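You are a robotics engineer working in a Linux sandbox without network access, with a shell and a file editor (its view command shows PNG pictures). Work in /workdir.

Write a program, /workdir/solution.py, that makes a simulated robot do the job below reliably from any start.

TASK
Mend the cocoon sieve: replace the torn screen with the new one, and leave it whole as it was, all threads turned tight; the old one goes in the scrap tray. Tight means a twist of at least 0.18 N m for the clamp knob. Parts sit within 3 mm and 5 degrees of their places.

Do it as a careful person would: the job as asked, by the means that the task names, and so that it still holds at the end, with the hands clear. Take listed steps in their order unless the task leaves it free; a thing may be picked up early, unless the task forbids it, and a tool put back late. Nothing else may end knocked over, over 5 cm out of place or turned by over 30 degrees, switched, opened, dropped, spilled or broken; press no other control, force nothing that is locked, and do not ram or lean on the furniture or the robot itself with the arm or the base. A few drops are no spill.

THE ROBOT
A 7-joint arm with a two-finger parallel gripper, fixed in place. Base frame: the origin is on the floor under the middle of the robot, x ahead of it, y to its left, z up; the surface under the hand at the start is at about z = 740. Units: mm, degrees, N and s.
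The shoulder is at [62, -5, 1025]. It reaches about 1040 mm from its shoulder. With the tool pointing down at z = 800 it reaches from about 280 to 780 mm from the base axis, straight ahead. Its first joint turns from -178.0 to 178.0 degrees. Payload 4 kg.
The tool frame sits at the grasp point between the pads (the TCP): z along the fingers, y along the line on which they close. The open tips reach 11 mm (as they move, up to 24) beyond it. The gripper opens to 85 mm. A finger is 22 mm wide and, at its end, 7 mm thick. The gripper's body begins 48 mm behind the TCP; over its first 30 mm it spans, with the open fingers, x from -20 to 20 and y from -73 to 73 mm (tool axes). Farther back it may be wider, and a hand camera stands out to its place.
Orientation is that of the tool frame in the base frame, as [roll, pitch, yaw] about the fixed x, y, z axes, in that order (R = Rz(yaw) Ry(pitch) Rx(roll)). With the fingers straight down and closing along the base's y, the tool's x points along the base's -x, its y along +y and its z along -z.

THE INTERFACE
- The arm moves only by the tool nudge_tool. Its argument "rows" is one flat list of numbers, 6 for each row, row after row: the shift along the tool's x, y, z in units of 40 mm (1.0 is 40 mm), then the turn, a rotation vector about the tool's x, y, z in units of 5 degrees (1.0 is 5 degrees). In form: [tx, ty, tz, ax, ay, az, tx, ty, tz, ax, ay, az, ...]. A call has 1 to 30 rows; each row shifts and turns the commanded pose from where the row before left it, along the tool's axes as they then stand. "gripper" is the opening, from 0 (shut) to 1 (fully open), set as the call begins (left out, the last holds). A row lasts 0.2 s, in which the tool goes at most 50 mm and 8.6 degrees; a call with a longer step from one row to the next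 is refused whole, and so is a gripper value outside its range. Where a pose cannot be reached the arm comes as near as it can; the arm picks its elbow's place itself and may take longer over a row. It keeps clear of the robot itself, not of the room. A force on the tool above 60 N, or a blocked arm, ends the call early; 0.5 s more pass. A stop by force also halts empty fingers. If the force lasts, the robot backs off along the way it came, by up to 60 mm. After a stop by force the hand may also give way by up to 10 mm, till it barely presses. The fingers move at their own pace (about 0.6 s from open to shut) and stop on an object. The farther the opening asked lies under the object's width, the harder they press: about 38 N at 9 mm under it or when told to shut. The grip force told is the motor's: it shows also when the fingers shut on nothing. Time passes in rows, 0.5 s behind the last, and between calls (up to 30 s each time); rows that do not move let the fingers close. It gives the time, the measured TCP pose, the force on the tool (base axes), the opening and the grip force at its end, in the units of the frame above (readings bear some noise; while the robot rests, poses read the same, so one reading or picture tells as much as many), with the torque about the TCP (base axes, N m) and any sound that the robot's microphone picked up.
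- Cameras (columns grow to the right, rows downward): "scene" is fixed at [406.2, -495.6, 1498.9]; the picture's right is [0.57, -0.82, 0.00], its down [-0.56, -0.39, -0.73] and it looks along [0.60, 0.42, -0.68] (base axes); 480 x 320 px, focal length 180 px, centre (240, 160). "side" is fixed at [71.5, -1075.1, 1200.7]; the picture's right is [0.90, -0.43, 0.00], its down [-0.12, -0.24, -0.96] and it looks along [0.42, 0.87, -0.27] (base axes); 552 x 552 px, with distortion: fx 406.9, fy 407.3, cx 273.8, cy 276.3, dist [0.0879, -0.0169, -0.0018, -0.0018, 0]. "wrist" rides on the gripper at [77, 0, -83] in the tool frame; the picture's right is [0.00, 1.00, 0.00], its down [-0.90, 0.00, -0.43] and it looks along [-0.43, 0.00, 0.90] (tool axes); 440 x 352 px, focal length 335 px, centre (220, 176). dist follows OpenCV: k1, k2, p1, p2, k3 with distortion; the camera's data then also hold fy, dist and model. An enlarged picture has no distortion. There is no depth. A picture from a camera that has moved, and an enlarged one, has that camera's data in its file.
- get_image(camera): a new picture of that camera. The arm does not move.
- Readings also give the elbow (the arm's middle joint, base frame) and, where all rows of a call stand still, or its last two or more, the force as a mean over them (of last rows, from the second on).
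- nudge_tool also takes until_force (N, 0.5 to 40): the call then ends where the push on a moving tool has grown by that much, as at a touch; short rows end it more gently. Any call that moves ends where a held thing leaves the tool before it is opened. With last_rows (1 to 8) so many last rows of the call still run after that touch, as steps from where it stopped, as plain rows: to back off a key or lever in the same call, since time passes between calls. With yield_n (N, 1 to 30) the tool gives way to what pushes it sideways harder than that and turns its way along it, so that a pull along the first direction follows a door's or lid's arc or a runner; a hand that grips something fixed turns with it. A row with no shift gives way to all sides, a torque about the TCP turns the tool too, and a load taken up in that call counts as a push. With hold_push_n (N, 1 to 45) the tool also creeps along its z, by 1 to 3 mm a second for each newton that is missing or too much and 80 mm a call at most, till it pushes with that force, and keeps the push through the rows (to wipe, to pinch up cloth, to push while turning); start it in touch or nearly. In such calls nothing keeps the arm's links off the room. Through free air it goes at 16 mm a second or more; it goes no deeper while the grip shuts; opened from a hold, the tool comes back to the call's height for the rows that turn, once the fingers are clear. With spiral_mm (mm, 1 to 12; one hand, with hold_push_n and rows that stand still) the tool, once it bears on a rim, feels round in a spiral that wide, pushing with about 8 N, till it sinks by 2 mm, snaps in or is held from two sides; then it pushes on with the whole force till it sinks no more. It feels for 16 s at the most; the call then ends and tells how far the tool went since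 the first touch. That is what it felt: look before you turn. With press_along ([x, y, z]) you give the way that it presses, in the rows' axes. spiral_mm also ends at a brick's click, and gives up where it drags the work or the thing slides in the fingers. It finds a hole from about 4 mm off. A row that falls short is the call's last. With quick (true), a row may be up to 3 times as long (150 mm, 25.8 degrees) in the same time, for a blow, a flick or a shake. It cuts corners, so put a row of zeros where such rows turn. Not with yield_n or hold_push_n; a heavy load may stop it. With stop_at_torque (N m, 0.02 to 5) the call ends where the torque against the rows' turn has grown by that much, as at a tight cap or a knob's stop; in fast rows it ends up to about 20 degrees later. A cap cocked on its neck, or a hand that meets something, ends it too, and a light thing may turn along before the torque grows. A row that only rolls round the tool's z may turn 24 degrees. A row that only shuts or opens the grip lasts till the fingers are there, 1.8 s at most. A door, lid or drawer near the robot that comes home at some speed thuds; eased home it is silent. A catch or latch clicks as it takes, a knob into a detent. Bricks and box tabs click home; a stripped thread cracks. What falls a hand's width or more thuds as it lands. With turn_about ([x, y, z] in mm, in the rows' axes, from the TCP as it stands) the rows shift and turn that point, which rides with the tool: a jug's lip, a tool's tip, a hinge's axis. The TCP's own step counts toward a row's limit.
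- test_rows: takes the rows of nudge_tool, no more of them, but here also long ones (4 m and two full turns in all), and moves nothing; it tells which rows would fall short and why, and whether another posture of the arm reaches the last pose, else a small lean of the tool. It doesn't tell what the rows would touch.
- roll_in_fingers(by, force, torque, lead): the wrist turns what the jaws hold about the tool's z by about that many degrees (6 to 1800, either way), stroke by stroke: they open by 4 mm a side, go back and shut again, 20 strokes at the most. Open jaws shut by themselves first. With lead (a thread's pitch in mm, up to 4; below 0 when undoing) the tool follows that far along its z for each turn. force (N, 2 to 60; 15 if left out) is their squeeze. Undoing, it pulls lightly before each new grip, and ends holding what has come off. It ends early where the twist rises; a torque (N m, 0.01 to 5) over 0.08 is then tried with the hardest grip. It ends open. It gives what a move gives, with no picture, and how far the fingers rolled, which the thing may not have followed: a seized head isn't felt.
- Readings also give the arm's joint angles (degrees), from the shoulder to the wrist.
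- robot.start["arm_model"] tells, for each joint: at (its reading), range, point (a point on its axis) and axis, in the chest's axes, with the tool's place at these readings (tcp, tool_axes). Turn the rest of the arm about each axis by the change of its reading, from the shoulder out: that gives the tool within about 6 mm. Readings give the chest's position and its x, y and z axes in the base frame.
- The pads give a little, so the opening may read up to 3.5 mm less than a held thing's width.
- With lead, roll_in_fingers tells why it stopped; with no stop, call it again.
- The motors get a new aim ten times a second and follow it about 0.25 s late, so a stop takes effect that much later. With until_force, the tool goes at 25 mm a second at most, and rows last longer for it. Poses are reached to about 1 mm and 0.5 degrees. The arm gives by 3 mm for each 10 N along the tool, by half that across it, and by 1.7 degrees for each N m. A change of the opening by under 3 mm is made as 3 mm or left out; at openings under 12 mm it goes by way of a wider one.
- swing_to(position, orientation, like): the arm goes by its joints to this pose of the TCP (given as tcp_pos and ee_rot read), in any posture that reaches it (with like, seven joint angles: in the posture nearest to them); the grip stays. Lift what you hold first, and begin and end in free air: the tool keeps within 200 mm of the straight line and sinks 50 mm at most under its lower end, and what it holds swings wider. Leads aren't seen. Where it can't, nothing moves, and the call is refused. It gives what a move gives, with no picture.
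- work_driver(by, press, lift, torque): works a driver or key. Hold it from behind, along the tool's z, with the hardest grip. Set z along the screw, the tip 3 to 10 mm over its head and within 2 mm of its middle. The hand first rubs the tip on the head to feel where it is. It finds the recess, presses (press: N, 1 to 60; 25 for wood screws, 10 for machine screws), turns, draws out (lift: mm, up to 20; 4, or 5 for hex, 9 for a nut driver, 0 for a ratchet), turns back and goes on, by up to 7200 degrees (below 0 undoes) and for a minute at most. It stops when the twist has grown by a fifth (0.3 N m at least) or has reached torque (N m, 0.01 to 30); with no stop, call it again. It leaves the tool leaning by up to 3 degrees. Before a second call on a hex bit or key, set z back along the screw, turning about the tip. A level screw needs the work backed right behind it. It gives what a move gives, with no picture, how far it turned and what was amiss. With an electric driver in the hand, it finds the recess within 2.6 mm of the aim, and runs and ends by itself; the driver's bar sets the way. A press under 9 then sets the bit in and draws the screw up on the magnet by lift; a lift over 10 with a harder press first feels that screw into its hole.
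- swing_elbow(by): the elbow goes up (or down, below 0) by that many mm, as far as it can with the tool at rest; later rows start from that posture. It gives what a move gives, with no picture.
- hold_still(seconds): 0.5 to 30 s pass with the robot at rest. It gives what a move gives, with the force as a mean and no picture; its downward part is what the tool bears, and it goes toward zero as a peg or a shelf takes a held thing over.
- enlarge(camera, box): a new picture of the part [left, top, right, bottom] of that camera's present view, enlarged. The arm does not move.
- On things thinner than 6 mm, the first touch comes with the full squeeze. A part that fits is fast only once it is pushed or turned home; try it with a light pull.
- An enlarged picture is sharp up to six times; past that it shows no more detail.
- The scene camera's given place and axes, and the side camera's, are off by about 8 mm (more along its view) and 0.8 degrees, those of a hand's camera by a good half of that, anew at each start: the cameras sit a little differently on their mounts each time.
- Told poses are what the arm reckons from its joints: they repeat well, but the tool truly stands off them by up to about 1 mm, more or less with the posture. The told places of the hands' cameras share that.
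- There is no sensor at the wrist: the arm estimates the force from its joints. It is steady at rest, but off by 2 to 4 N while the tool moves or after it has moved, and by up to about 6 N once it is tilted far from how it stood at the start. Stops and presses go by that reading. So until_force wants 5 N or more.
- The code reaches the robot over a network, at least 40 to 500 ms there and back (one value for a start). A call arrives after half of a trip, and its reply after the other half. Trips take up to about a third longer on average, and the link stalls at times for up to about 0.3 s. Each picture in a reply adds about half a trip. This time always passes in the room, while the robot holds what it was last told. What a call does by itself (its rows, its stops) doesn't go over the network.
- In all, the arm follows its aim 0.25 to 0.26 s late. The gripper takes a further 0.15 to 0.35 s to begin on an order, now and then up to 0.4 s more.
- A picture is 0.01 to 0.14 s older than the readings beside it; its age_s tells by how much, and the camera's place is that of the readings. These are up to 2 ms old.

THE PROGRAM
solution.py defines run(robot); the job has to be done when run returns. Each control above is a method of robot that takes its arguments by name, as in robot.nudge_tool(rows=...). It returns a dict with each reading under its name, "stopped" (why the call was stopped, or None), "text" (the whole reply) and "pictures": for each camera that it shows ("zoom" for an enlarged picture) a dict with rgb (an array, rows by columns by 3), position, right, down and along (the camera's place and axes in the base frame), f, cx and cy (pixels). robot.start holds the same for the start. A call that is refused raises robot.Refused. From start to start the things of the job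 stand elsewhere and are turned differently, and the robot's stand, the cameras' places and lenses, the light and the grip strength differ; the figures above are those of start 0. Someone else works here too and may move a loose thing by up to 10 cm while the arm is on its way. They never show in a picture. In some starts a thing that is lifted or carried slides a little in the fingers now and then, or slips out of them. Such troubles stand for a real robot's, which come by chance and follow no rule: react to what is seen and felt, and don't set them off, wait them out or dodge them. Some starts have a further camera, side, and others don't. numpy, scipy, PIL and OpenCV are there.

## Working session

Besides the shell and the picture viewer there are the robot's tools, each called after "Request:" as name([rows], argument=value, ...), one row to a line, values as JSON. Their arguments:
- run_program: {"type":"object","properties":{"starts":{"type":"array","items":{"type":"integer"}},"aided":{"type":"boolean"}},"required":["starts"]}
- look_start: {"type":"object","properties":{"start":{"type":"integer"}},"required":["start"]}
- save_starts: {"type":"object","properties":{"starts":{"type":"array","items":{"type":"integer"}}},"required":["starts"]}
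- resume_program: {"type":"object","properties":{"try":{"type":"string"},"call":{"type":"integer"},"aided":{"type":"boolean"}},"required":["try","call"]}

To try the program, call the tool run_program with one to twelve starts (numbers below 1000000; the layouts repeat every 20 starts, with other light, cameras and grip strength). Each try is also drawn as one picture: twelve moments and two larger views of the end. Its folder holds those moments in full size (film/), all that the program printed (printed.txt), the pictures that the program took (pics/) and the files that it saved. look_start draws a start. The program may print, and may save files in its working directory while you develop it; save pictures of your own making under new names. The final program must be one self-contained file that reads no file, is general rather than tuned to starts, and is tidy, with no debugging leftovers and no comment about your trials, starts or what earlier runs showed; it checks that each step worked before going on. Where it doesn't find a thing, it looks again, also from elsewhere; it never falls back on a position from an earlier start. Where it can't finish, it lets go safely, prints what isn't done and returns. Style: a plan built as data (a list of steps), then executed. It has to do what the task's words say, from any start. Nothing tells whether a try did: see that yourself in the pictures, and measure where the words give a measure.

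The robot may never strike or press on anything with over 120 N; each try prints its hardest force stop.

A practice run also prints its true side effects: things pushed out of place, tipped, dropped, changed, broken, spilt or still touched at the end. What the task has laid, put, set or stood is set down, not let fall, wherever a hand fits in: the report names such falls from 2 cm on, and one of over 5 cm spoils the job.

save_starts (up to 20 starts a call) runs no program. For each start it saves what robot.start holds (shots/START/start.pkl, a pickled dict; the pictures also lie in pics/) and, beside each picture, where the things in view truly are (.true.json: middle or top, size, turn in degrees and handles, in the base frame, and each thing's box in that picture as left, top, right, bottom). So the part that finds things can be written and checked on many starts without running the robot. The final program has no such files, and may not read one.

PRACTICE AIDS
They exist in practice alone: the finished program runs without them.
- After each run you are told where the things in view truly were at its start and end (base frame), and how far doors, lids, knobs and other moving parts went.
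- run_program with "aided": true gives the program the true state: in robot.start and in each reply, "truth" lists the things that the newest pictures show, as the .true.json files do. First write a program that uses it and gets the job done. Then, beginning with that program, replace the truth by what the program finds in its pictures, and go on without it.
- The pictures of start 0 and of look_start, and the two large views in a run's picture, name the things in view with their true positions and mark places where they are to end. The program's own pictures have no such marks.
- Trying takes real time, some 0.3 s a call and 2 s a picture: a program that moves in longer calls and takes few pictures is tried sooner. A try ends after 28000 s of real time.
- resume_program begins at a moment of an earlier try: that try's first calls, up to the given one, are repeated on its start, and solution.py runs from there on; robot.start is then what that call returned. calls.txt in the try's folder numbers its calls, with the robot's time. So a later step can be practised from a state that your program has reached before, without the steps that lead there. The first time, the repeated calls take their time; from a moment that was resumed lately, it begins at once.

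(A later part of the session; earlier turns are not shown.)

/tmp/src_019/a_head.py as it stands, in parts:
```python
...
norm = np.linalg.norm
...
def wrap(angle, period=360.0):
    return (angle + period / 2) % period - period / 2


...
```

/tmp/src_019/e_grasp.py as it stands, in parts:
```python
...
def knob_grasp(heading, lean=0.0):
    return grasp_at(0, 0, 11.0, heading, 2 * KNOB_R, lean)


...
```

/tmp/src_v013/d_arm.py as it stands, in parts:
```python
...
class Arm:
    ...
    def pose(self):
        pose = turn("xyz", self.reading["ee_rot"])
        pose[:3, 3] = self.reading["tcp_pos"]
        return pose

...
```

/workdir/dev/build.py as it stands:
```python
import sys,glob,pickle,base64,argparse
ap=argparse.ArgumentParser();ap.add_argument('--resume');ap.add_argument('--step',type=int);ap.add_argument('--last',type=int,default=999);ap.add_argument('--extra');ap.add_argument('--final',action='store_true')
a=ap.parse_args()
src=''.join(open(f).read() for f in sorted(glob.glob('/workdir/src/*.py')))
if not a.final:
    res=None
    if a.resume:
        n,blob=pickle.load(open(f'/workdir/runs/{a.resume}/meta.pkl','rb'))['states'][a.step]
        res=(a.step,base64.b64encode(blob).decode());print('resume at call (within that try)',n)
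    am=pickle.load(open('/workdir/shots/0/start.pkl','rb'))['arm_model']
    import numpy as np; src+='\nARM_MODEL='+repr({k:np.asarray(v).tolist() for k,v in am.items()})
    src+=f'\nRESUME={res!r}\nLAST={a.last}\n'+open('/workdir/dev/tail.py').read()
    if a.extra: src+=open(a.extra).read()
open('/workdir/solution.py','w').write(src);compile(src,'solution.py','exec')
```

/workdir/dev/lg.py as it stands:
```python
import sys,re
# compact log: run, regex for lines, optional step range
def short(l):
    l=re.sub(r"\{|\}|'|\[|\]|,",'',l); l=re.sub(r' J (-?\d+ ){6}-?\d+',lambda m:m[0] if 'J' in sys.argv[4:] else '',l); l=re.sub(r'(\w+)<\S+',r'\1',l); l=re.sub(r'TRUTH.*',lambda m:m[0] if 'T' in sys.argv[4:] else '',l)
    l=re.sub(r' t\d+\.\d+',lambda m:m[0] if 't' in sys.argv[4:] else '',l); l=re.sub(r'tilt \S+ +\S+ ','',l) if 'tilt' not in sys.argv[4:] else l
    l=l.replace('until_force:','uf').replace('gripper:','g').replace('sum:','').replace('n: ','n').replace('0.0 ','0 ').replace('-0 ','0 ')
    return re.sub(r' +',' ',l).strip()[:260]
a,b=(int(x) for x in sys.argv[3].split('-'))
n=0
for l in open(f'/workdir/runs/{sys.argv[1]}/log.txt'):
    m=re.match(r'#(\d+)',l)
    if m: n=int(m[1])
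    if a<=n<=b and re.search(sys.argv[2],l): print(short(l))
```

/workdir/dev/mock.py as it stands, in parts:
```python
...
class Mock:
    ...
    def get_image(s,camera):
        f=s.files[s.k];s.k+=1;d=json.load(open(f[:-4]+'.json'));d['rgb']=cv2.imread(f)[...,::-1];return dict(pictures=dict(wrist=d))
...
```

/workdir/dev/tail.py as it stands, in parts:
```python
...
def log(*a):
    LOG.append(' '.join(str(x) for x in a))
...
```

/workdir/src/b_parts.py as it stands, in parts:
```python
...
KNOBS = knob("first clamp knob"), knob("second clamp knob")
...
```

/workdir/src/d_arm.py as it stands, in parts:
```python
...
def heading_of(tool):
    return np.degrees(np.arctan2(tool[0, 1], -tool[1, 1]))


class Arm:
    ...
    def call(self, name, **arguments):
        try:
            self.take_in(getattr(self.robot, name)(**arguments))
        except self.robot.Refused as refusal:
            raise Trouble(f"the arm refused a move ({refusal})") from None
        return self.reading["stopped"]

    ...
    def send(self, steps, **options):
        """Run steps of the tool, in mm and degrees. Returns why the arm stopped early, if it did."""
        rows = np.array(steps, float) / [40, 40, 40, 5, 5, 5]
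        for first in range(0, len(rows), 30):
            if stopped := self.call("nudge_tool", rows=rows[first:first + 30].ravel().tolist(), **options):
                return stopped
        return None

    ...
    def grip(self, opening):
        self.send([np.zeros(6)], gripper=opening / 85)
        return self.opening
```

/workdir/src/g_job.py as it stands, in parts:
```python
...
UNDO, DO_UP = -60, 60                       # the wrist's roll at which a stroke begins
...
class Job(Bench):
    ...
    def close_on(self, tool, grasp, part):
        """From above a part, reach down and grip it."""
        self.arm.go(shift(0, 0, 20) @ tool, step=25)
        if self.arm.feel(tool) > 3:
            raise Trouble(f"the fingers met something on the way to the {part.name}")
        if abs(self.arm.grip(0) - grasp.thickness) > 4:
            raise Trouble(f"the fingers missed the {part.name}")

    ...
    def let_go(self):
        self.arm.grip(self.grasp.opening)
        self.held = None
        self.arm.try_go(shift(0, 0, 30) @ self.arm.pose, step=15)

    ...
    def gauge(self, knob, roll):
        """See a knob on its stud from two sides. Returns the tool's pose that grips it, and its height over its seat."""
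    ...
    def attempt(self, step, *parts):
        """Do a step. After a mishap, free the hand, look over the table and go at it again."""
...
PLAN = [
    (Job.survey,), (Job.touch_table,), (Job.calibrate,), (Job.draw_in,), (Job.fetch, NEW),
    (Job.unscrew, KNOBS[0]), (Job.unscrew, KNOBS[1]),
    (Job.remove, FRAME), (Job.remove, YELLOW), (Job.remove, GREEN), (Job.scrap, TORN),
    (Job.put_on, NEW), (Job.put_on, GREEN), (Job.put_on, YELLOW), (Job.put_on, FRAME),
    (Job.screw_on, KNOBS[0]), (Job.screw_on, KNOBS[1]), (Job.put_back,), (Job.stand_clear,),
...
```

```bash
cd /workdir && grep -l "'by': 500" runs/*/log.txt; f=$(grep -l "'by': 500" runs/*/log.txt | head -1); n=$(grep -n "'by': 500" $f | head -1 | cut -d: -f1); grep -n 'stop_at_torque\|hold_still\|roll_in' $f | tail -12 | cut -c1-330; python3 - <<'E'
import pickle
M=pickle.load(open('/workdir/runs/028_start89/meta.pkl','rb'))['meta']
for t in M[0]['truth']: print(t)
E
```

```text
runs/013_start45/log.txt
493:#326 t710.6 spin  {'stop_at_torque': 0.2, 'n': 12, 'sum': [0.0, 0.0, 0.7, 0.0, 0.0, 263.4]} [550.3, -105.5, 894.7] [-179.6, 0.2, -104.6] F [-1.0, -1.4, 1.4] M [0.18, -0.16, -0.04] w 27.3 J [25, 49, 69, 90, -48, 74, -53] STOP stopped in row 12: the torque grew by the amount asked; the commanded pose is now the meas 
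507:#336 t732.2 spin  {'stop_at_torque': 0.2, 'n': 12, 'sum': [0.0, 0.0, 0.8, 0.0, 0.0, 271.9]} [550.8, -105.0, 894.2] [-179.9, 0.3, -124.1] F [-1.2, -1.3, 0.7] M [0.1, -0.06, 0.0] w 28.1 J [28, 60, 85, 90, -60, 86, -64]  
511:#340 t746.7 spin  {'stop_at_torque': 0.2, 'n': 12, 'sum': [0.0, 0.0, 0.8, 0.0, 0.0, 271.9]} [550.6, -105.2, 892.9] [-179.9, 0.3, -124.0] F [-2.4, -2.2, 0.9] M [0.22, -0.22, -0.03] w 28.1 J [25, 50, 71, 90, -49, 75, -72]  
515:#344 t758.5 spin  {'stop_at_torque': 0.2, 'n': 12, 'sum': [0.0, 0.0, 0.8, 0.0, 0.0, 271.9]} [550.7, -104.7, 892.2] [-179.8, 0.3, -124.0] F [-1.8, -0.6, 0.6] M [0.14, -0.11, 0.04] w 27.5 J [26, 52, 74, 90, -51, 77, -70]  
520:#349 t769.4   {'stop_at_torque': 0.15, 'n': 30, 'sum': [0.0, 0.0, 0.4, 0.0, 0.0, 150.0]} [550.2, -104.6, 892.6] [-179.7, 0.1, -148.9] F [-1.6, -1.5, -1.0] M [0.09, -0.21, -0.09] w 27.3 J [-46, 83, -111, 87, 84, 111, 167] STOP stopped in row 3: the torque grew by the amount asked; the commanded pose is now the measu 
521:#350 t770.6  hold_still {'seconds': 0.5} [550.2, -104.6, 892.6] [-179.7, 0.1, -148.8] F [-1.2, -1.2, -1.5] M [0.04, -0.14, -0.08] w 27.3 J [-46, 83, -111, 87, 84, 112, 167]  
588:#396 t864.3 spin  {'stop_at_torque': 0.2, 'n': 13, 'sum': [0.0, 0.0, 0.8, 0.0, 0.0, 279.2]} [366.7, -128.7, 896.7] [-179.8, 0.2, -142.2] F [-0.4, 0.6, 2.4] M [0.3, -0.25, 0.03] w 28.1 J [34, 50, 98, 122, -52, 76, -56]  
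592:#400 t875.4 spin  {'stop_at_torque': 0.2, 'n': 13, 'sum': [0.0, 0.0, 0.8, 0.0, 0.0, 279.2]} [366.3, -128.8, 896.1] [-179.7, 0.1, -142.5] F [-4.5, -0.9, 1.0] M [0.37, -0.09, -0.04] w 27.5 J [34, 39, 88, 122, -45, 64, -67]  
596:#404 t883.8 spin  {'stop_at_torque': 0.2, 'n': 13, 'sum': [0.0, 0.0, 0.8, 0.0, 0.0, 279.2]} [366.1, -129.2, 896.0] [-179.8, -0.1, 122.3] F [-1.3, -0.9, -0.8] M [0.09, -0.28, 0.04] w 27.3 J [-74, 37, -75, 118, 43, 59, 99] STOP stopped in row 2: the torque grew by the amount asked; the commanded pose is now the measu 
610:#414 t904.5 spin  {'stop_at_torque': 0.2, 'n': 11, 'sum': [0.0, 0.0, 0.7, 0.0, 0.0, 243.7]} [365.6, -129.5, 894.5] [-179.7, 0.1, 57.9] F [-0.3, -2.3, 0.1] M [0.29, 0.07, -0.08] w 28.1 J [-37, 17, -17, 120, 7, 45, 73] STOP stopped in row 4: the torque grew by the amount asked; the commanded pose is now the measu 
615:#419 t947.6  roll_in_fingers {'by': 500, 'torque': 0.3, 'lead': 1.0, 'force': 20} [365.5, -127.9, 893.6] [-179.9, 0.1, 98.9] F [-0.8, -0.9, -0.1] M [0.25, -0.18, 0.03] w 41.5 J [-75, 42, -81, 119, 48, 64, 69]  ['fingers rolled: 500.0', 'strokes: 4']
617:#421 t954.4  roll_in_fingers {'by': 60, 'torque': 0.3, 'lead': 1.0, 'force': 20} [365.9, -128.1, 893.6] [-179.9, 0.2, 39.1] F [-1.4, -1.9, -0.7] M [0.37, -0.19, -0.01] w 41.5 J [-65, 26, -56, 119, 29, 50, 31]  ['fingers rolled: 60.0', 'strokes: 1']
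{'name': 'sieve pan', 'centre': [438.0, 37.0, 809.0], 'size': [214.0, 118.0, 138.0], 'yaw': -144.0, 'tilt': 0, 'foot_top_z': [740.0, 878.0]}
{'name': 'new screen', 'centre': [439.0, 36.0, 795.0], 'size': [208.0, 110.0, 22.0], 'yaw': -144.0, 'tilt': 0, 'foot_top_z': [784.0, 806.0]}
{'name': 'green screen', 'centre': [438.0, 37.0, 817.0], 'size': [208.0, 110.0, 22.0], 'yaw': -144.0, 'tilt': 0, 'foot_top_z': [806.0, 828.0]}
{'name': 'yellow screen', 'centre': [438.0, 37.0, 839.0], 'size': [208.0, 110.0, 22.0], 'yaw': -144.0, 'tilt': 0, 'foot_top_z': [828.0, 850.0]}
{'name': 'clamp frame', 'centre': [439.0, 37.0, 858.0], 'size': [208.0, 110.0, 16.0], 'yaw': -144.0, 'tilt': 0, 'foot_top_z': [850.0, 866.0]}
{'name': 'clamp knob', 'centre': [513.0, 92.0, 873.0], 'size': [28.0, 28.0, 15.0], 'yaw': -64.0, 'tilt': 0, 'foot_top_z': [866.0, 881.0]}
{'name': 'clamp knob', 'centre': [331.0, -121.0, 747.0], 'size': [28.0, 28.0, 15.0], 'yaw': -19.0, 'tilt': 0, 'foot_top_z': [740.0, 755.0]}
{'name': 'torn screen', 'centre': [710.0, 148.0, 755.0], 'size': [208.0, 110.0, 22.0], 'yaw': -86.0, 'tilt': 0, 'foot_top_z': [744.0, 766.0]}
{'name': 'scrap tray', 'top': [710.0, 148.0, 744.0], 'size': [260.0, 160.0], 'yaw': -86.0}
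{'name': 'scrap tray', 'centre': [710.0, 148.0, 757.0], 'size': [270.0, 170.0, 35.0], 'yaw': -86.0, 'tilt': 0, 'foot_top_z': [740.0, 775.0]}
{'name': 'aerator leaflet', 'centre': [939.0, 85.0, 873.0], 'size': [420.0, 193.0, 265.0], 'yaw': -90.0, 'tilt': 0, 'foot_top_z': [740.0, 1005.0]}
```

```bash
cd /workdir && cat > dev/x8.py <<'E'

def tr(job, tag=''):
    r = job.robot.get_image(camera='wrist'); p = job.arm.pose[:3, 3]
    k = min((t for t in r['truth'] if t['name'] == 'clamp knob'), key=lambda t: norm(t['centre'] - p))
    s = [t for t in r['truth'] if t['name'] in ('sieve pan', 'clamp frame')]
    s = s[0] if s else job.sv
    job.sv = s
    log('X   ', tag, 'knob', k['centre'], 'rel', wrap(k['yaw'] - s['yaw']), 'sieve', s['centre'][:2], s['yaw'])
def roll(a, by, per=5, **k):
    n = int(np.ceil(abs(by) / per)); return a.send([[0, 0, 0, 0, 0, by / n]] * n, **k)
def show(a, tag):
    r = a.reading; log('X', tag, r['ee_rot'][2], 'F', r['force'], 'Mz', r['moment'][2], 'w', r['width'], r['grasp_force'], (r['stopped'] or '')[:50], r.get('fingers rolled', ''))
def experiment(job, first):
    a = job.arm
    for step in PLAN[:4]: job.attempt(*step)
    knob = KNOBS[1]
    job.close_on(job.gauge(knob, -60)[0], knob_grasp(0), knob); show(a, 'grip'); tr(job, 'orig')
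    for t in (0.1, 0.15, 0.2, 0.25, 0.3, 0.4, 0.5):
        st = roll(a, -20, 2, stop_at_torque=t); show(a, f'undo {t}'); tr(job)
        if not st: break
    roll(a, -100); show(a, 'undone'); tr(job)
    for k in range(14):
        roll(a, 10); show(a, k)
        if k % 3 == 2 or k > 8: tr(job)
    roll(a, -120); show(a, 'undone'); tr(job)
    a.call('roll_in_fingers', by=360, lead=1.0, force=20, torque=0.3); show(a, 'rif'); tr(job)
    a.grip(44); job.close_on(job.gauge(knob, 60)[0], knob_grasp(0), knob)
    for t in (0.1, 0.15, 0.2, 0.25, 0.3, 0.4, 0.5, 0.6):
        st = roll(a, 20, 2, stop_at_torque=t); show(a, f'more {t}'); tr(job)
        if not st: break
    a.grip(44)
E
python3 dev/build.py --extra dev/x8.py
```

```text
(no output)
```

Request:
run_program(starts=[89,90], aided=true)

```text
start 89: the program ran to its end; ended at 148 s after 98 calls; force stops 0; side effects: none; picture: runs/029_start89/film.png
truly, at the start (base frame, mm): sieve pan middle [438.0, 36.0, 809.0], turned -144.0 degrees; new screen middle [724.0, -408.0, 751.0], turned -93.0 degrees; green screen middle [438.0, 36.0, 817.0], turned -144.0 degrees; yellow screen middle [438.0, 36.0, 839.0], turned -144.0 degrees; clamp frame middle [438.0, 36.0, 858.0], turned -144.0 degrees; clamp knob middle [513.0, 91.0, 873.0], turned -144.0 degrees; clamp knob middle [363.0, -19.0, 873.0], turned -144.0 degrees; torn screen middle [438.0, 36.0, 795.0], turned -144.0 degrees; scrap tray top [710.0, 148.0, 744.0], turned -86.0 degrees
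truly, at the end (base frame, mm): sieve pan middle [438.0, 36.0, 809.0], turned -144.0 degrees; new screen middle [724.0, -408.0, 751.0], turned -93.0 degrees; green screen middle [438.0, 36.0, 817.0], turned -144.0 degrees; yellow screen middle [438.0, 36.0, 839.0], turned -144.0 degrees; clamp frame middle [438.0, 36.0, 858.0], turned -144.0 degrees; clamp knob middle [513.0, 91.0, 873.0], turned -144.0 degrees; clamp knob middle [363.0, -19.0, 873.0], turned 167.0 degrees; torn screen middle [438.0, 36.0, 795.0], turned -144.0 degrees; scrap tray top [710.0, 148.0, 744.0], turned -86.0 degrees; scrap tray middle [710.0, 148.0, 757.0], turned -86.0 degrees

start 90: the program ran to its end; ended at 169 s after 104 calls; force stops 0; side effects: none; picture: runs/029_start90/film.png
truly, at the start (base frame, mm): sieve pan middle [544.0, -287.0, 809.0], turned 135.0 degrees; new screen middle [625.0, -535.0, 751.0], turned -85.0 degrees; green screen middle [544.0, -287.0, 817.0], turned 135.0 degrees; yellow screen middle [544.0, -287.0, 839.0], turned 135.0 degrees; clamp frame middle [544.0, -287.0, 858.0], turned 135.0 degrees; clamp knob middle [609.0, -353.0, 873.0], turned 135.0 degrees; clamp knob middle [478.0, -221.0, 873.0], turned 135.0 degrees; torn screen middle [544.0, -287.0, 795.0], turned 135.0 degrees; scrap tray top [618.0, 53.0, 744.0], turned -100.0 degrees
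truly, at the end (base frame, mm): sieve pan middle [544.0, -287.0, 809.0], turned 135.0 degrees; new screen middle [625.0, -535.0, 751.0], turned -85.0 degrees; green screen middle [544.0, -287.0, 817.0], turned 135.0 degrees; yellow screen middle [544.0, -287.0, 839.0], turned 135.0 degrees; clamp frame middle [544.0, -287.0, 858.0], turned 135.0 degrees; clamp knob middle [609.0, -353.0, 873.0], turned 135.0 degrees; clamp knob middle [478.0, -221.0, 873.0], turned 68.0 degrees; torn screen middle [544.0, -287.0, 795.0], turned 135.0 degrees; scrap tray top [618.0, 53.0, 744.0], turned -100.0 degrees; scrap tray middle [618.0, 53.0, 757.0], turned -100.0 degrees; aerator leaflet middle [889.0, -65.0, 873.0], turned -90.0 degrees
```

```bash
cd /workdir && for s in 89 90; do echo == $s; grep '^X\|Error' runs/029_start$s/log.txt | tr -d "[],'()" | cut -c1-200; done
```

```text
== 89
X grip -63.8 F -0.4 -1.5 2.0 Mz -0.23 w 27.6 40.1  
X    orig knob 363.0 -19.0 873.0 rel 0.0 sieve 438.0 36.0 -144.0
X undo 0.1 -43.6 F -0.6 -0.6 0.9 Mz -0.21 w 27.6 40.0  
X     knob 363.0 -19.0 873.0 rel 21.0 sieve 438.0 36.0 -144.0
X undone 56.3 F -0.5 -0.3 0.5 Mz -0.13 w 27.2 39.4  
X     knob 363.0 -19.0 874.0 rel 121.0 sieve 438.0 36.0 -144.0
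X 0 46.5 F -0.8 0.0 1.1 Mz -0.08 w 27.2 40.0  
X 1 36.3 F -0.3 -0.9 0.5 Mz -0.09 w 27.2 40.2  
X 2 26.5 F 0.5 -0.4 -0.2 Mz -0.06 w 27.2 39.2  
X     knob 363.0 -19.0 874.0 rel 92.0 sieve 438.0 36.0 -144.0
X 3 16.2 F -0.2 -1.1 0.7 Mz -0.13 w 27.2 39.5  
X 4 6.2 F 0.4 -0.9 0.7 Mz -0.12 w 27.2 39.6  
X 5 -3.9 F 1.3 -0.9 1.5 Mz -0.19 w 27.2 40.1  
X     knob 363.0 -19.0 874.0 rel 62.0 sieve 438.0 36.0 -144.0
X 6 -13.8 F -0.4 -1.8 1.0 Mz -0.02 w 27.2 39.5  
X 7 -23.7 F -0.2 -1.5 0.8 Mz -0.15 w 27.2 40.1  
X 8 -33.6 F 0.4 -0.1 0.7 Mz -0.14 w 27.2 39.9  
X     knob 363.0 -19.0 873.0 rel 32.0 sieve 438.0 36.0 -144.0
X 9 -43.7 F 0.8 -0.9 0.5 Mz -0.24 w 27.2 39.8  
X     knob 363.0 -19.0 873.0 rel 22.0 sieve 438.0 36.0 -144.0
X 10 -53.7 F 0.2 0.0 0.8 Mz -0.01 w 27.2 39.6  
X     knob 363.0 -19.0 873.0 rel 12.0 sieve 438.0 36.0 -144.0
X 11 -63.6 F 0.3 -0.7 1.3 Mz -0.09 w 27.2 39.7  
X     knob 363.0 -19.0 873.0 rel 3.0 sieve 438.0 36.0 -144.0
X 12 -73.5 F 0.6 -1.7 1.7 Mz -0.02 w 27.2 40.0  
X     knob 363.0 -19.0 873.0 rel -7.0 sieve 438.0 36.0 -144.0
X 13 -83.4 F -1.0 -1.2 0.9 Mz -0.11 w 27.2 40.4  
X     knob 363.0 -19.0 873.0 rel -17.0 sieve 438.0 36.0 -144.0
X undone 36.2 F 0.8 -0.6 0.3 Mz -0.11 w 27.2 39.7  
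X     knob 363.0 -19.0 874.0 rel 103.0 sieve 438.0 36.0 -144.0
X rif -49.5 F -0.7 -0.4 0.0 Mz -0.07 w 41.2 0.0 the twist at the wrist rose to the torque asked fo 121.0
X     knob 363.0 -19.0 873.0 rel -41.0 sieve 438.0 36.0 -144.0
X more 0.1 56.2 F -0.5 0.3 2.3 Mz -0.05 w 27.9 39.8 stopped in row 2: the torque grew by the amount as 
X     knob 363.0 -19.0 873.0 rel -41.0 sieve 438.0 36.0 -144.0
X more 0.15 55.6 F 0.8 -0.5 1.5 Mz -0.16 w 27.9 40.2 stopped in row 2: the torque grew by the amount as 
X     knob 363.0 -19.0 873.0 rel -40.0 sieve 438.0 36.0 -144.0
X more 0.2 54.9 F 0.9 -0.6 3.1 Mz -0.29 w 27.9 39.7 stopped in row 2: the torque grew by the amount as 
X     knob 363.0 -19.0 873.0 rel -39.0 sieve 438.0 36.0 -144.0
X more 0.25 53.5 F 0.6 -0.9 1.4 Mz -0.13 w 27.9 39.9 stopped in row 3: the torque grew by the amount as 
X     knob 363.0 -19.0 873.0 rel -38.0 sieve 438.0 36.0 -144.0
X more 0.3 49.3 F -1.1 0.0 2.4 Mz 0.08 w 27.6 39.7 stopped in row 3: the torque grew by the amount as 
X     knob 363.0 -19.0 873.0 rel -38.0 sieve 438.0 36.0 -144.0
X more 0.4 30.2 F -0.8 -1.9 0.3 Mz 0.07 w 27.2 40.1  
X     knob 363.0 -19.0 873.0 rel -49.0 sieve 438.0 36.0 -144.0
== 90
X grip -88.0 F -0.9 -0.4 2.4 Mz 0.11 w 27.3 43.2  
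X    orig knob 478.0 -221.0 873.0 rel 0.0 sieve 544.0 -287.0 135.0
X undo 0.1 -84.3 F -0.8 0.4 0.6 Mz 0.22 w 27.3 42.9 stopped in row 3: the torque grew by the amount as 
X     knob 478.0 -221.0 873.0 rel 4.0 sieve 544.0 -287.0 135.0
X undo 0.15 -76.7 F -0.3 -1.3 0.3 Mz 0.19 w 27.3 42.6 stopped in row 5: the torque grew by the amount as 
X     knob 478.0 -221.0 873.0 rel 11.0 sieve 544.0 -287.0 135.0
X undo 0.2 -56.8 F 0.0 -0.4 0.8 Mz 0.08 w 27.3 42.8  
X     knob 478.0 -221.0 873.0 rel 31.0 sieve 544.0 -287.0 135.0
X undone 43.1 F 0.0 0.1 1.3 Mz 0.07 w 27.3 42.8  
X     knob 478.0 -221.0 874.0 rel 131.0 sieve 544.0 -287.0 135.0
X 0 33.2 F -1.1 1.1 0.8 Mz 0.0 w 27.3 42.2  
X 1 23.2 F -0.9 -0.7 1.0 Mz 0.16 w 27.3 43.3  
X 2 13.2 F 0.9 -0.2 0.8 Mz 0.12 w 27.3 42.7  
X     knob 478.0 -221.0 874.0 rel 102.0 sieve 544.0 -287.0 135.0
X 3 2.9 F 0.3 -2.0 1.3 Mz 0.03 w 27.3 42.8  
X 4 -7.0 F -0.7 0.0 1.1 Mz 0.06 w 27.3 43.1  
X 5 -16.9 F -0.5 -0.6 1.2 Mz 0.1 w 27.3 43.1  
X     knob 478.0 -221.0 874.0 rel 72.0 sieve 544.0 -287.0 135.0
X 6 -26.9 F -0.7 -0.8 1.3 Mz 0.09 w 27.3 42.5  
X 7 -36.8 F -0.9 -0.6 1.2 Mz 0.02 w 27.3 42.7  
X 8 -46.7 F -1.2 -0.6 0.3 Mz 0.09 w 27.3 42.7  
X     knob 478.0 -221.0 873.0 rel 42.0 sieve 544.0 -287.0 135.0
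X 9 -56.9 F -0.4 -0.3 1.9 Mz 0.14 w 27.3 43.0  
X     knob 478.0 -221.0 873.0 rel 32.0 sieve 544.0 -287.0 135.0
X 10 -66.7 F -1.1 0.1 1.0 Mz 0.13 w 27.3 42.9  
X     knob 478.0 -221.0 873.0 rel 22.0 sieve 544.0 -287.0 135.0
X 11 -76.9 F 0.4 -0.4 0.5 Mz -0.02 w 27.3 42.5  
X     knob 478.0 -221.0 873.0 rel 12.0 sieve 544.0 -287.0 135.0
X 12 -86.6 F 0.8 -0.9 0.2 Mz 0.12 w 27.3 42.4  
X     knob 478.0 -221.0 873.0 rel 2.0 sieve 544.0 -287.0 135.0
X 13 -96.6 F 0.2 -0.2 0.5 Mz 0.08 w 27.3 43.1  
X     knob 478.0 -221.0 873.0 rel -8.0 sieve 544.0 -287.0 135.0
X undone 23.1 F 0.0 -0.3 0.8 Mz 0.07 w 27.3 43.0  
X     knob 478.0 -221.0 874.0 rel 112.0 sieve 544.0 -287.0 135.0
X rif -67.0 F 0.4 0.1 1.1 Mz 0.09 w 41.2 0.0 the twist at the wrist rose to the torque asked fo 122.0
X     knob 478.0 -221.0 873.0 rel -38.0 sieve 544.0 -287.0 135.0
X more 0.1 31.8 F 0.1 -1.1 0.8 Mz -0.02 w 27.9 43.0 stopped in row 2: the torque grew by the amount as 
X     knob 478.0 -221.0 873.0 rel -38.0 sieve 544.0 -287.0 135.0
X more 0.15 31.5 F -0.3 -0.6 0.6 Mz -0.22 w 27.6 42.9 stopped in row 2: the torque grew by the amount as 
X     knob 478.0 -221.0 873.0 rel -38.0 sieve 544.0 -287.0 135.0
X more 0.2 31.0 F 1.0 -1.1 1.3 Mz -0.11 w 27.6 43.0 stopped in row 2: the torque grew by the amount as 
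X     knob 478.0 -221.0 873.0 rel -36.0 sieve 544.0 -287.0 135.0
X more 0.25 26.2 F 1.6 -1.0 1.2 Mz 0.02 w 27.3 42.7 stopped in row 3: the torque grew by the amount as 
X     knob 478.0 -221.0 873.0 rel -37.0 sieve 544.0 -287.0 135.0
X more 0.3 20.0 F 0.1 -1.3 0.5 Mz -0.05 w 27.3 42.7 stopped in row 4: the torque grew by the amount as 
X     knob 478.0 -221.0 873.0 rel -41.0 sieve 544.0 -287.0 135.0
X more 0.4 6.9 F -0.2 -0.7 0.4 Mz -0.28 w 27.3 42.9 stopped in row 9: the torque grew by the amount as 
X     knob 478.0 -221.0 873.0 rel -52.0 sieve 544.0 -287.0 135.0
X more 0.5 3.6 F -1.6 1.0 2.1 Mz -0.05 w 27.3 42.9 stopped in row 3: the torque grew by the amount as 
X     knob 478.0 -221.0 873.0 rel -55.0 sieve 544.0 -287.0 135.0
X more 0.6 -9.2 F -0.3 0.1 0.0 Mz -0.01 w 27.3 42.3 stopped in row 9: the torque grew by the amount as 
X     knob 478.0 -221.0 873.0 rel -67.0 sieve 544.0 -287.0 135.0
```

```bash
cd /workdir && cat > dev/x8.py <<'E'

def rel(job):
    r = job.robot.get_image(camera='wrist'); p = job.arm.pose[:3, 3]
    k = min((t for t in r['truth'] if t['name'] == 'clamp knob'), key=lambda t: norm(t['centre'] - p))
    s = [t for t in r['truth'] if t['name'] in ('sieve pan', 'clamp frame')]
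    s = job.sv = s[0] if s else job.sv
    return int(wrap(k['yaw'] - s['yaw']))
def roll(a, by, per=5, **k):
    n = max(1, int(np.ceil(abs(by) / per))); return a.send([[0, 0, 0, 0, 0, by / n]] * n, **k)
def experiment(job, first):
    a = job.arm
    for step in PLAN[:4]: job.attempt(*step)
    knob = KNOBS[1]
    job.close_on(job.gauge(knob, 0)[0], knob_grasp(0), knob); now = rel(job); log('X grip', a.reading['grasp_force'], now)
    for t in (0.12, 0.16, 0.2, 0.25, 0.3, 0.36):
        out = []
        for k in range(3):
            roll(a, now - 50, 10); st = roll(a, 120, 4, stop_at_torque=t); now = rel(job); out.append((now, bool(st)))
        log('X own', t, out)
    for t in (None, 0.2, 0.25, 0.3):
        out = []
        for k in range(3):
            a.grip(44); job.close_on(job.gauge(knob, -60)[0], knob_grasp(0), knob); roll(a, now - 80 - 25 * k, 10)
            st = a.call('roll_in_fingers', by=240, lead=1.0, force=20, **({'torque': t} if t else {})); r = a.reading
            now = rel(job); out.append((now, (st or '')[-22:], r['fingers rolled'], r['strokes']))
        log('X rif', t, out)
    log('X sieve', job.sv)
    a.grip(44)
E
python3 dev/build.py --extra dev/x8.py
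```

```text
(no output)
```

Request:
run_program(starts=[89,90,82,88], aided=true)

```text
start 89: the program ran to its end; ended at 679 s after 234 calls; force stops 0; side effects: none; picture: runs/030_start89/film.png
truly, at the start (base frame, mm): sieve pan middle [438.0, 36.0, 809.0], turned -144.0 degrees; new screen middle [724.0, -408.0, 751.0], turned -93.0 degrees; green screen middle [438.0, 36.0, 817.0], turned -144.0 degrees; yellow screen middle [438.0, 36.0, 839.0], turned -144.0 degrees; clamp frame middle [438.0, 36.0, 858.0], turned -144.0 degrees; clamp knob middle [513.0, 91.0, 873.0], turned -144.0 degrees; clamp knob middle [363.0, -19.0, 873.0], turned -144.0 degrees; torn screen middle [438.0, 36.0, 795.0], turned -144.0 degrees; scrap tray top [710.0, 148.0, 744.0], turned -86.0 degrees
truly, at the end (base frame, mm): sieve pan middle [437.0, 37.0, 809.0], turned -144.0 degrees; new screen middle [724.0, -408.0, 751.0], turned -93.0 degrees; green screen middle [437.0, 37.0, 817.0], turned -144.0 degrees; yellow screen middle [437.0, 37.0, 839.0], turned -144.0 degrees; clamp frame middle [437.0, 37.0, 858.0], turned -144.0 degrees; clamp knob middle [512.0, 91.0, 873.0], turned -144.0 degrees; clamp knob middle [361.0, -18.0, 873.0], turned 176.0 degrees; torn screen middle [437.0, 37.0, 795.0], turned -144.0 degrees; scrap tray top [710.0, 148.0, 744.0], turned -86.0 degrees; scrap tray middle [710.0, 148.0, 757.0], turned -86.0 degrees

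start 90: the program ran to its end; ended at 690 s after 232 calls; force stops 0; side effects: none; picture: runs/030_start90/film.png
truly, at the start (base frame, mm): sieve pan middle [544.0, -287.0, 809.0], turned 135.0 degrees; new screen middle [625.0, -535.0, 751.0], turned -85.0 degrees; green screen middle [544.0, -287.0, 817.0], turned 135.0 degrees; yellow screen middle [544.0, -287.0, 839.0], turned 135.0 degrees; clamp frame middle [544.0, -287.0, 858.0], turned 135.0 degrees; clamp knob middle [609.0, -353.0, 873.0], turned 135.0 degrees; clamp knob middle [478.0, -221.0, 873.0], turned 135.0 degrees; torn screen middle [544.0, -287.0, 795.0], turned 135.0 degrees; scrap tray top [618.0, 53.0, 744.0], turned -100.0 degrees
truly, at the end (base frame, mm): sieve pan middle [543.0, -286.0, 809.0], turned 135.0 degrees; new screen middle [625.0, -535.0, 751.0], turned -85.0 degrees; green screen middle [543.0, -286.0, 817.0], turned 135.0 degrees; yellow screen middle [543.0, -286.0, 839.0], turned 135.0 degrees; clamp frame middle [543.0, -286.0, 858.0], turned 135.0 degrees; clamp knob middle [608.0, -352.0, 873.0], turned 135.0 degrees; clamp knob middle [478.0, -220.0, 873.0], turned 88.0 degrees; torn screen middle [543.0, -286.0, 795.0], turned 135.0 degrees; scrap tray top [618.0, 53.0, 744.0], turned -100.0 degrees; scrap tray middle [618.0, 53.0, 757.0], turned -100.0 degrees; aerator leaflet middle [889.0, -65.0, 873.0], turned -90.0 degrees

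start 82: the program ran to its end; ended at 697 s after 234 calls; force stops 0; side effects: none; picture: runs/030_start82/film.png
truly, at the start (base frame, mm): sieve pan middle [543.0, -275.0, 809.0], turned -164.0 degrees; new screen middle [744.0, -567.0, 751.0], turned -98.0 degrees; green screen middle [543.0, -275.0, 817.0], turned -164.0 degrees; yellow screen middle [543.0, -275.0, 839.0], turned -164.0 degrees; clamp frame middle [543.0, -275.0, 858.0], turned -164.0 degrees; clamp knob middle [632.0, -250.0, 873.0], turned -164.0 degrees; clamp knob middle [453.0, -300.0, 873.0], turned -164.0 degrees; torn screen middle [543.0, -275.0, 795.0], turned -164.0 degrees; scrap tray top [653.0, 71.0, 744.0], turned -108.0 degrees; scrap tray middle [653.0, 71.0, 757.0], turned -108.0 degrees
truly, at the end (base frame, mm): sieve pan middle [542.0, -275.0, 809.0], turned -165.0 degrees; new screen middle [744.0, -567.0, 751.0], turned -98.0 degrees; green screen middle [542.0, -275.0, 817.0], turned -165.0 degrees; yellow screen middle [542.0, -275.0, 839.0], turned -165.0 degrees; clamp frame middle [541.0, -275.0, 858.0], turned -165.0 degrees; clamp knob middle [631.0, -250.0, 873.0], turned -165.0 degrees; clamp knob middle [452.0, -299.0, 873.0], turned 156.0 degrees; torn screen middle [542.0, -275.0, 795.0], turned -165.0 degrees; scrap tray top [653.0, 71.0, 744.0], turned -108.0 degrees; scrap tray middle [653.0, 71.0, 757.0], turned -108.0 degrees

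start 88: the program ran to its end; ended at 779 s after 234 calls; force stops 0; side effects: none; picture: runs/030_start88/film.png
truly, at the start (base frame, mm): sieve pan middle [495.0, -49.0, 809.0], turned 167.0 degrees; new screen middle [741.0, -483.0, 751.0], turned -90.0 degrees; green screen middle [495.0, -49.0, 817.0], turned 167.0 degrees; yellow screen middle [495.0, -49.0, 839.0], turned 167.0 degrees; clamp frame middle [495.0, -49.0, 858.0], turned 167.0 degrees; clamp knob middle [586.0, -70.0, 873.0], turned 167.0 degrees; clamp knob middle [404.0, -28.0, 873.0], turned 167.0 degrees; torn screen middle [495.0, -49.0, 795.0], turned 167.0 degrees; scrap tray top [745.0, -84.0, 744.0], turned -102.0 degrees; scrap tray middle [745.0, -84.0, 757.0], turned -102.0 degrees
truly, at the end (base frame, mm): sieve pan middle [494.0, -49.0, 809.0], turned 167.0 degrees; new screen middle [741.0, -483.0, 751.0], turned -90.0 degrees; green screen middle [494.0, -49.0, 817.0], turned 167.0 degrees; yellow screen middle [494.0, -49.0, 839.0], turned 167.0 degrees; clamp frame middle [494.0, -49.0, 858.0], turned 167.0 degrees; clamp knob middle [585.0, -69.0, 873.0], turned 168.0 degrees; clamp knob middle [403.0, -28.0, 873.0], turned 127.0 degrees; torn screen middle [494.0, -49.0, 795.0], turned 167.0 degrees; scrap tray top [745.0, -84.0, 744.0], turned -102.0 degrees; scrap tray middle [745.0, -84.0, 757.0], turned -102.0 degrees
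```

```bash
cd /workdir; for s in 89 90 82 88; do echo == $s; grep '^X\|Error' runs/030_start$s/log.txt | tr -d "[],'" | cut -c1-200; done
```

```text
== 89
X grip 39.7 0
X own 0.12 (23 True) (11 True) (-22 True)
X own 0.16 (-6 True) (-34 True) (-29 True)
X own 0.2 (-18 True) (-29 True) (-27 True)
X own 0.25 (-37 True) (-42 True) (-11 True)
X own 0.3 (-40 True) (-34 True) (-42 True)
X own 0.36 (-40 True) (-41 True) (-33 True)
X rif None (-44 lip at about 0.41 N m 131.0 4) (-45 lip at about 0.43 N m 138.0 4) (-44 lip at about 0.38 N m 164.0 4)
X rif 0.2 (-33 o the torque asked for 72.0 3) (-22 o the torque asked for 93.0 3) (-27 o the torque asked for 125.0 3)
X rif 0.25 (-34 o the torque asked for 98.0 3) (-39 o the torque asked for 124.0 3) (-35 o the torque asked for 150.0 3)
X rif 0.3 (-43 o the torque asked for 116.0 3) (-50 o the torque asked for 125.0 3) (-40 o the torque asked for 150.0 3)
X sieve {name: sieve pan centre: 437.0 37.0 809.0 size: 214.0 118.0 138.0 yaw: -144.0 tilt: 0 foot_top_z: 740.0 878.0}
== 90
X grip 43.2 0
X own 0.12 (38 True) (0 True) (-3 True)
X own 0.16 (41 True) (-12 True) (17 True)
X own 0.2 (-21 True) (38 True) (-35 True)
X own 0.25 (-35 True) (-35 True) (12 True)
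X own 0.3 (-36 True) (-46 True) (-41 True)
X own 0.36 (-36 True) (-40 True) (-34 True)
X rif None (-55 lip at about 0.38 N m 141.0 5) (-43 lip at about 0.37 N m 145.0 4) (-47 lip at about 0.41 N m 179.0 5)
X rif 0.2 (-46 o the torque asked for 105.0 3) (-40 o the torque asked for 106.0 3) (-31 o the torque asked for 151.0 3)
X rif 0.25 (-37 o the torque asked for 99.0 3) (-32 o the torque asked for 124.0 3) (-35 o the torque asked for 150.0 3)
X rif 0.3 (-42 o the torque asked for 99.0 3) (-51 o the torque asked for 146.0 3) (-47 o the torque asked for 150.0 3)
X sieve {name: sieve pan centre: 543.0 -286.0 809.0 size: 214.0 118.0 138.0 yaw: 135.0 tilt: 0 foot_top_z: 740.0 878.0}
== 82
X grip 38.8 0
X own 0.12 (7 True) (-2 True) (-22 True)
X own 0.16 (0 True) (-13 True) (-19 True)
X own 0.2 (-27 True) (-21 True) (-9 True)
X own 0.25 (-27 True) (-19 True) (-35 True)
X own 0.3 (-32 True) (-48 True) (19 True)
X own 0.36 (-48 True) (-39 True) (-48 True)
X rif None (-42 lip at about 0.51 N m 132.0 4) (-37 lip at about 0.38 N m 145.0 4) (-35 lip at about 0.39 N m 165.0 4)
X rif 0.2 (-27 o the torque asked for 73.0 3) (-47 o the torque asked for 131.0 3) (-29 o the torque asked for 124.0 3)
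X rif 0.25 (-44 o the torque asked for 99.0 3) (-32 o the torque asked for 125.0 3) (-42 o the torque asked for 150.0 3)
X rif 0.3 (-38 o the torque asked for 99.0 3) (-37 o the torque asked for 125.0 3) (-39 o the torque asked for 150.0 3)
X sieve {name: sieve pan centre: 542.0 -275.0 809.0 size: 214.0 118.0 138.0 yaw: -165.0 tilt: 0 foot_top_z: 740.0 878.0}
== 88
X grip 34.0 0
X own 0.12 (44 True) (43 True) (44 True)
X own 0.16 (-36 True) (38 True) (-27 True)
X own 0.2 (-12 True) (-26 True) (33 True)
X own 0.25 (-48 True) (-27 True) (-28 True)
X own 0.3 (-30 True) (24 True) (-31 True)
X own 0.36 (-18 True) (-48 True) (-60 False)
X rif None (-58 lip at about 0.54 N m 133.0 5) (-43 lip at about 0.36 N m 138.0 4) (-47 lip at about 0.37 N m 182.0 4)
X rif 0.2 (-28 o the torque asked for 98.0 3) (-27 o the torque asked for 99.0 3) (-43 o the torque asked for 131.0 3)
X rif 0.25 (-31 o the torque asked for 98.0 3) (-38 o the torque asked for 99.0 3) (-38 o the torque asked for 150.0 3)
X rif 0.3 (-54 o the torque asked for 105.0 3) (-42 o the torque asked for 98.0 3) (-40 o the torque asked for 150.0 3)
X sieve {name: sieve pan centre: 494.0 -49.0 809.0 size: 214.0 118.0 138.0 yaw: 167.0 tilt: 0 foot_top_z: 740.0 878.0}
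```

```bash
cd /workdir && grep -H "left the tool" runs/*/log.txt | sed -E 's/\{.*\} //' | cut -c1-210; echo; grep -h "TROUBLE" runs/0{19,2}*/log.txt | sort | uniq -c | sort -rn; echo; grep -h 'check_hold slid' runs/02[3-6]*/log.txt | tr -d '[]' | awk '{if ($3*$3+$5*$5>2 || $7*$7>0.1) print}'; grep -h 'lip at about' runs/030_start89/log.txt | head -1 | cut -c1-600; ls runs | grep -c .
```

```text
runs/025_start79/log.txt:#134 t702.3 lift<take_off<remove  [418.0, 0.6, 870.2] [-180.0, 0.0, 46.1] F [0.1, -0.1, -0.7] M [-0.12, 0.03, -0.15] w 0.0 J [-4, 21, -5, 118, 3, 41, 43] STOP stopped in row 7: the held
runs/026_start87/log.txt:#132 t700.5 lift<take_off<remove  [573.2, 104.1, 871.2] [-180.0, -0.2, 9.2] F [0.5, -0.2, -1.4] M [0.11, 0.01, -0.13] w 0.0 J [-7, 43, -32, 84, 25, 60, -22] STOP stopped in row 7: the h

     20 !!!! TROUBLE the yellow screen has slid in the fingers
     15 !!!! TROUBLE the yellow screen sticks on the studs
      9 !!!! TROUBLE the arm fell short of its goal
      4 !!!! TROUBLE the clamp frame is out of reach
      4 !!!! TROUBLE something is in the way of the yellow screen
      3 !!!! TROUBLE the fingers missed the new screen
      3 !!!! TROUBLE not found: sieve
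      3 !!!! TROUBLE not found: first clamp knob
      2 !!!! TROUBLE the green screen sticks on the studs
      2 !!!! TROUBLE the green screen does not lift
      2 !!!! TROUBLE the clamp frame sticks on the studs
      2 !!!! TROUBLE gave up at step 13
      1 !!!! TROUBLE the second clamp knob is not where it should be
      1 !!!! TROUBLE the second clamp knob has slid in the fingers
      1 !!!! TROUBLE the new screen sticks on the studs
      1 !!!! TROUBLE the first clamp knob has slid in the fingers
      1 !!!! TROUBLE the first clamp knob has left the fingers
      1 !!!! TROUBLE the fingers met something on the way to the green screen
      1 !!!! TROUBLE the clamp frame has slid in the fingers
      1 !!!! TROUBLE gave up at step 3
      1 !!!! TROUBLE gave up at step 17
      1 !!!! TROUBLE gave up at step 16
      1 !!!! TROUBLE gave up at step 15
      1 !!!! TROUBLE gave up at step 12

      check_hold slid -0.12  0.14 -2.22 -0.01  0.01 -0.02
      check_hold slid -0.21  0.24 -1.83 -0.01  0.02 -0.1 
      check_hold slid  0.08  0.03 -3.54 -0.01  0.06  0.18
      check_hold slid  0.08  0.31 -4.24 -0.01  0.1  -0.02
      check_hold slid -0.23  0.25 -4.12 -0.02  0.13 -0.22
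      check_hold slid -0.3   0.28 -1.52 -0.04 -0.03 -0.2 
      check_hold slid -0.25  0.33 -1.47 -0.05 -0.01 -0.18
      check_hold slid  1.36 -0.09 -0.54  0.    0.   -0.  
      check_hold slid  1.34  0.   -1.35 -0.   -0.02  0.07
      check_hold slid  1.26 -0.08 -1.59 -0.   -0.03  0.04
      check_hold slid  0.81  0.05 -1.28  0.   -0.02  0.16
      check_hold slid  0.77 -0.08 -1.57 -0.   -0.05  0.18
      check_hold slid  0.1   0.01 -1.51 -0.   -0.04  0.08
      check_hold slid  0.1   0.01 -1.59 -0.   -0.08  0.08
      check_hold slid  0.67  0.02 -1.41 -0.   -0.06  0.05
109
```

```bash
cd /workdir && python3 dev/lg.py 026_start90 'TRUTH|fit|check_hold|centre|STOP|TROUBLE' 160-206 T | cut -c1-210; python3 dev/lg.py 026_start83 'TRUTH|fit|TROUBLE' 188-206 T | cut -c1-260 | head -12
```

```text
#162 pic35 look TRUTH new screen 458.0 -378.0 923.0 135.0 0
fit new screen 458.66 -377.62 933.65 yaw -45.51 q 0.71
fit new screen 458.68 -377.61 933.69 yaw -45.52 q 0.74
check_hold slid 0.15 0.17 -0.32 -0. -0.04 -0.23
fit sieve pan 543.28 -286.55 783.9 yaw -45.18 q 1.00
#165 pic37 look TRUTH new screen 543.0 -286.0 908.0 135.0 0
fit new screen 543.19 -285.8 918.76 yaw -45.47 tilt 0.06 -0.22 q 0.80
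fit new screen 543.18 -285.81 918.77 yaw -45.46 tilt 0.06 -0.22 q 0.80
check_hold slid 0.17 0.18 -0.31 -0. -0.08 -0.21
centre 0.61 0.5 play 3.0 res 0.35 -0.07
#174 slip_on uf 12 n20 0.2 -0.5 79.4 0.4 0.6 0.1 592.3 -264.2 882.9 179.3 -0.1 -44.9 F -0.3 -0.1 2.6 M -0.22 0.09 0.03 w 8.1 STOP stopped in row 6: the force on the tool changed by as much as was asked; the com
centre 0.04 0.6 play 3.0 res -0.74 -0.04
#182 slip_on uf 12 n20 0.6 0.9 77.5 -0.1 -0.1 0 592.0 -263.1 880 179.9 0 -45.0 F 2.0 2.3 1.8 M -0.2 -0.14 0.32 w 8.1 STOP stopped in row 6: the force on the tool changed by as much as was asked; the commanded p
centre 0.49 0.67 play 3.4 res -0.18 1.06
#189 slip_on uf 6.0 n8 0.2 -1.0 11.8 -0.3 0.3 -0.2 590.9 -265.8 899.8 179.9 0.8 -44.9 F -0.9 1.2 0.9 M 0.07 -0.05 -0.08 w 8.1 STOP stopped in row 7: the force on the tool changed by as much as was asked; the co
centre -0.35 -0.11 play 3.2 res -0.11 0.46
#197 slip_on uf 12 n20 0.2 0.7 77.0 0.1 -0.2 0.1 591.7 -264.5 884.5 179.2 0 -45.1 F 0.1 1.1 1.6 M -0.11 -0.04 -0.05 w 8.1 STOP stopped in row 6: the force on the tool changed by as much as was asked; the comman
centre 0.53 1.77 play 7.1 res -0.64 1.8
#204 slip_on uf 6.0 n9 0.7 -1.8 12.1 -0.3 0.5 0.1 591.9 -267.3 899.9 -179.6 0 -45.1 F 2.1 -0.1 -8.5 M 0.54 -0.28 -0.19 w 8.7 STOP stopped in row 9: the force on the tool changed by as much as was asked; the com
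!!!! TROUBLE the new screen sticks on the studs
#190 pic38 look TRUTH new screen 463.0 -23.0 795.0 -176.0 0
fit new screen 462.67 -23.51 805.77 yaw 3.59 tilt 0. -0.01 q 0.97
fit green screen 391.03 287.73 761.78 yaw 3.24 tilt 0. -0. q 1.00
!!!! TROUBLE the fingers met something on the way to the green screen
#198 pic40 look TRUTH green screen 446.0 318.0 751.0 -177.0 0
```

```bash
cd /workdir && for r in runs/025* runs/026*; do echo -n "$(basename $r): "; grep -E "slip_on.*'until_force': (12|6.0)" $r/log.txt | sed -E "s/.*until_force': ([0-9.]+).*\} \[[^,]*, [^,]*, ([0-9.]+)\].* w [0-9.]+ J \[[^]]*\] ?(STOP)?.*/\1:\2\3/" | awk -F: '{ if ($1==12) printf "%s ", $2; else if ($2 ~ /STOP/) printf "(%s) ", $2}' | sed 's/STOP/S/g'; echo; done
```

```text
025_start62: 817.1 839.2 861.4 877.8 
025_start68: 815.4 838.5 (896.1S) 860.5 876.5 
025_start71: (895.5S) 816.2 (896.1S) 839.1 861.0 877.3 
025_start76: 816.6 839.1 861.3 882.5 
025_start79: 817.2 842.1 861.6 877.4 
025_start80: (897.1S) 816.7 838.5 860.7 (890.3S) (890.8S) 881.2S 881.5S 882.0S 876.7 
026_start81: (895.8S) 817.4 840.0 862.5 878.2 
026_start83: (894.2S) 816.2 842.6S 860.3 877.1 
026_start84: 820.8 839.4 860.7 876.8 
026_start85: (896.2S) 817.4 840.0 861.7 (889.7S) 877.0 
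026_start86: 816.4 839.4 (896.5S) 860.8 881.4 
026_start87: 816.6 838.4 
026_start89: 816.4 838.6 (895.9S) 861.6 881.3 881.5S 
026_start90: 882.9S 880.0S (899.8S) 884.5S (899.9S) 818.0 839.4 861.5 880.6 
```

```bash
cd /workdir && cat > dev/x8.py <<'E'

def rel(job):
    r = job.robot.get_image(camera='wrist'); p = job.arm.pose[:3, 3]
    k = min((t for t in r['truth'] if t['name'] == 'clamp knob'), key=lambda t: norm(t['centre'] - p))
    s = [t for t in r['truth'] if t['name'] in ('sieve pan', 'clamp frame')]
    s = job.sv = s[0] if s else job.sv
    return int(wrap(k['yaw'] - s['yaw'])), s['centre'][:2], s['yaw']
def roll(a, by, per=5, **k):
    n = max(1, int(np.ceil(abs(by) / per))); return a.send([[0, 0, 0, 0, 0, by / n]] * n, **k)
def experiment(job, first):
    a = job.arm; knob = KNOBS[0]; job.grasp = knob_grasp(0)
    job.loose.pop(knob); job.fitted.append(knob); log('X', rel(job))
    st = a.call('roll_in_fingers', by=720, lead=1.0, force=20, torque=0.2); r = a.reading; log('X', st, r['fingers rolled'], r['strokes'], rel(job))
    job.let_go()
    for k in range(6):
        tool, h = job.gauge(knob, DO_UP); job.close_on(tool, job.grasp, knob)
        roll(a, 60, 4); log('X slip', a.reading.get('sound'), rel(job))
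        for t in (0.2, 0.25, 0.3):
            y = heading_of(a.pose); st = roll(a, 30, 2, stop_at_torque=t); log('X    test', t, bool(st), round(wrap(y - heading_of(a.pose))))
        log('X  after', rel(job)); job.let_go()
    a.grip(44); job.close_on(job.gauge(knob, 60)[0], job.grasp, knob); a.grip(44)
    st = a.call('roll_in_fingers', by=120, lead=1.0, force=20); r = a.reading; log('X', st, r['fingers rolled'], r['strokes'], rel(job))
E
python3 dev/build.py --extra dev/x8.py --resume 026_start89 --step 15
```

```text
resume at call (within that try) 271
```

Request:
resume_program(try="026_start89", call=294, aided=true)

```text
start 89: the program ran to its end; ended at 1229 s after 39 calls; force stops 0; side effects: none; picture: runs/031_start89/film.png
truly, at the start (base frame, mm): sieve pan middle [438.0, 36.0, 809.0], turned -144.0 degrees; new screen middle [724.0, -408.0, 751.0], turned -93.0 degrees; green screen middle [438.0, 36.0, 817.0], turned -144.0 degrees; yellow screen middle [438.0, 36.0, 839.0], turned -144.0 degrees; clamp frame middle [438.0, 36.0, 858.0], turned -144.0 degrees; clamp knob middle [513.0, 91.0, 873.0], turned -144.0 degrees; clamp knob middle [363.0, -19.0, 873.0], turned -144.0 degrees; torn screen middle [438.0, 36.0, 795.0], turned -144.0 degrees; scrap tray top [710.0, 148.0, 744.0], turned -86.0 degrees
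truly, at the end (base frame, mm): sieve pan middle [458.0, 32.0, 809.0], turned -154.0 degrees; new screen middle [457.0, 31.0, 796.0], turned -154.0 degrees; green screen middle [458.0, 32.0, 819.0], turned -154.0 degrees; yellow screen middle [458.0, 32.0, 841.0], turned -154.0 degrees; clamp frame middle [457.0, 31.0, 860.0], turned -154.0 degrees; clamp knob middle [542.0, 72.0, 873.0], turned -166.0 degrees; clamp knob middle [331.0, -121.0, 747.0], turned -19.0 degrees; torn screen middle [710.0, 148.0, 755.0], turned -86.0 degrees; scrap tray top [710.0, 148.0, 744.0], turned -86.0 degrees; scrap tray middle [710.0, 148.0, 757.0], turned -86.0 degrees; aerator leaflet middle [939.0, 85.0, 873.0], turned -90.0 degrees
FAILED Trouble('the first clamp knob is not where it should be')
```

```bash
cd /workdir; grep '^X\|Error\|ound' runs/031_start89/log.txt | tr -d "[],'" | cut -c1-200
```

```text
X (80 438.0 37.0 -144.0)
X the twist at the wrist rose to the torque asked for 38.0 2 (29 438.0 37.0 -144.0)
X slip None (-7 439.0 37.0 -144.0)
X    test 0.2 False 30
X    test 0.25 True 14
X    test 0.3 False 30
X  after (-24 444.0 35.0 -147.0)
X slip None (-33 447.0 37.0 -148.0)
X    test 0.2 False 30
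X    test 0.25 True 7
X    test 0.3 True 22
X  after (-35 458.0 32.0 -154.0)
```

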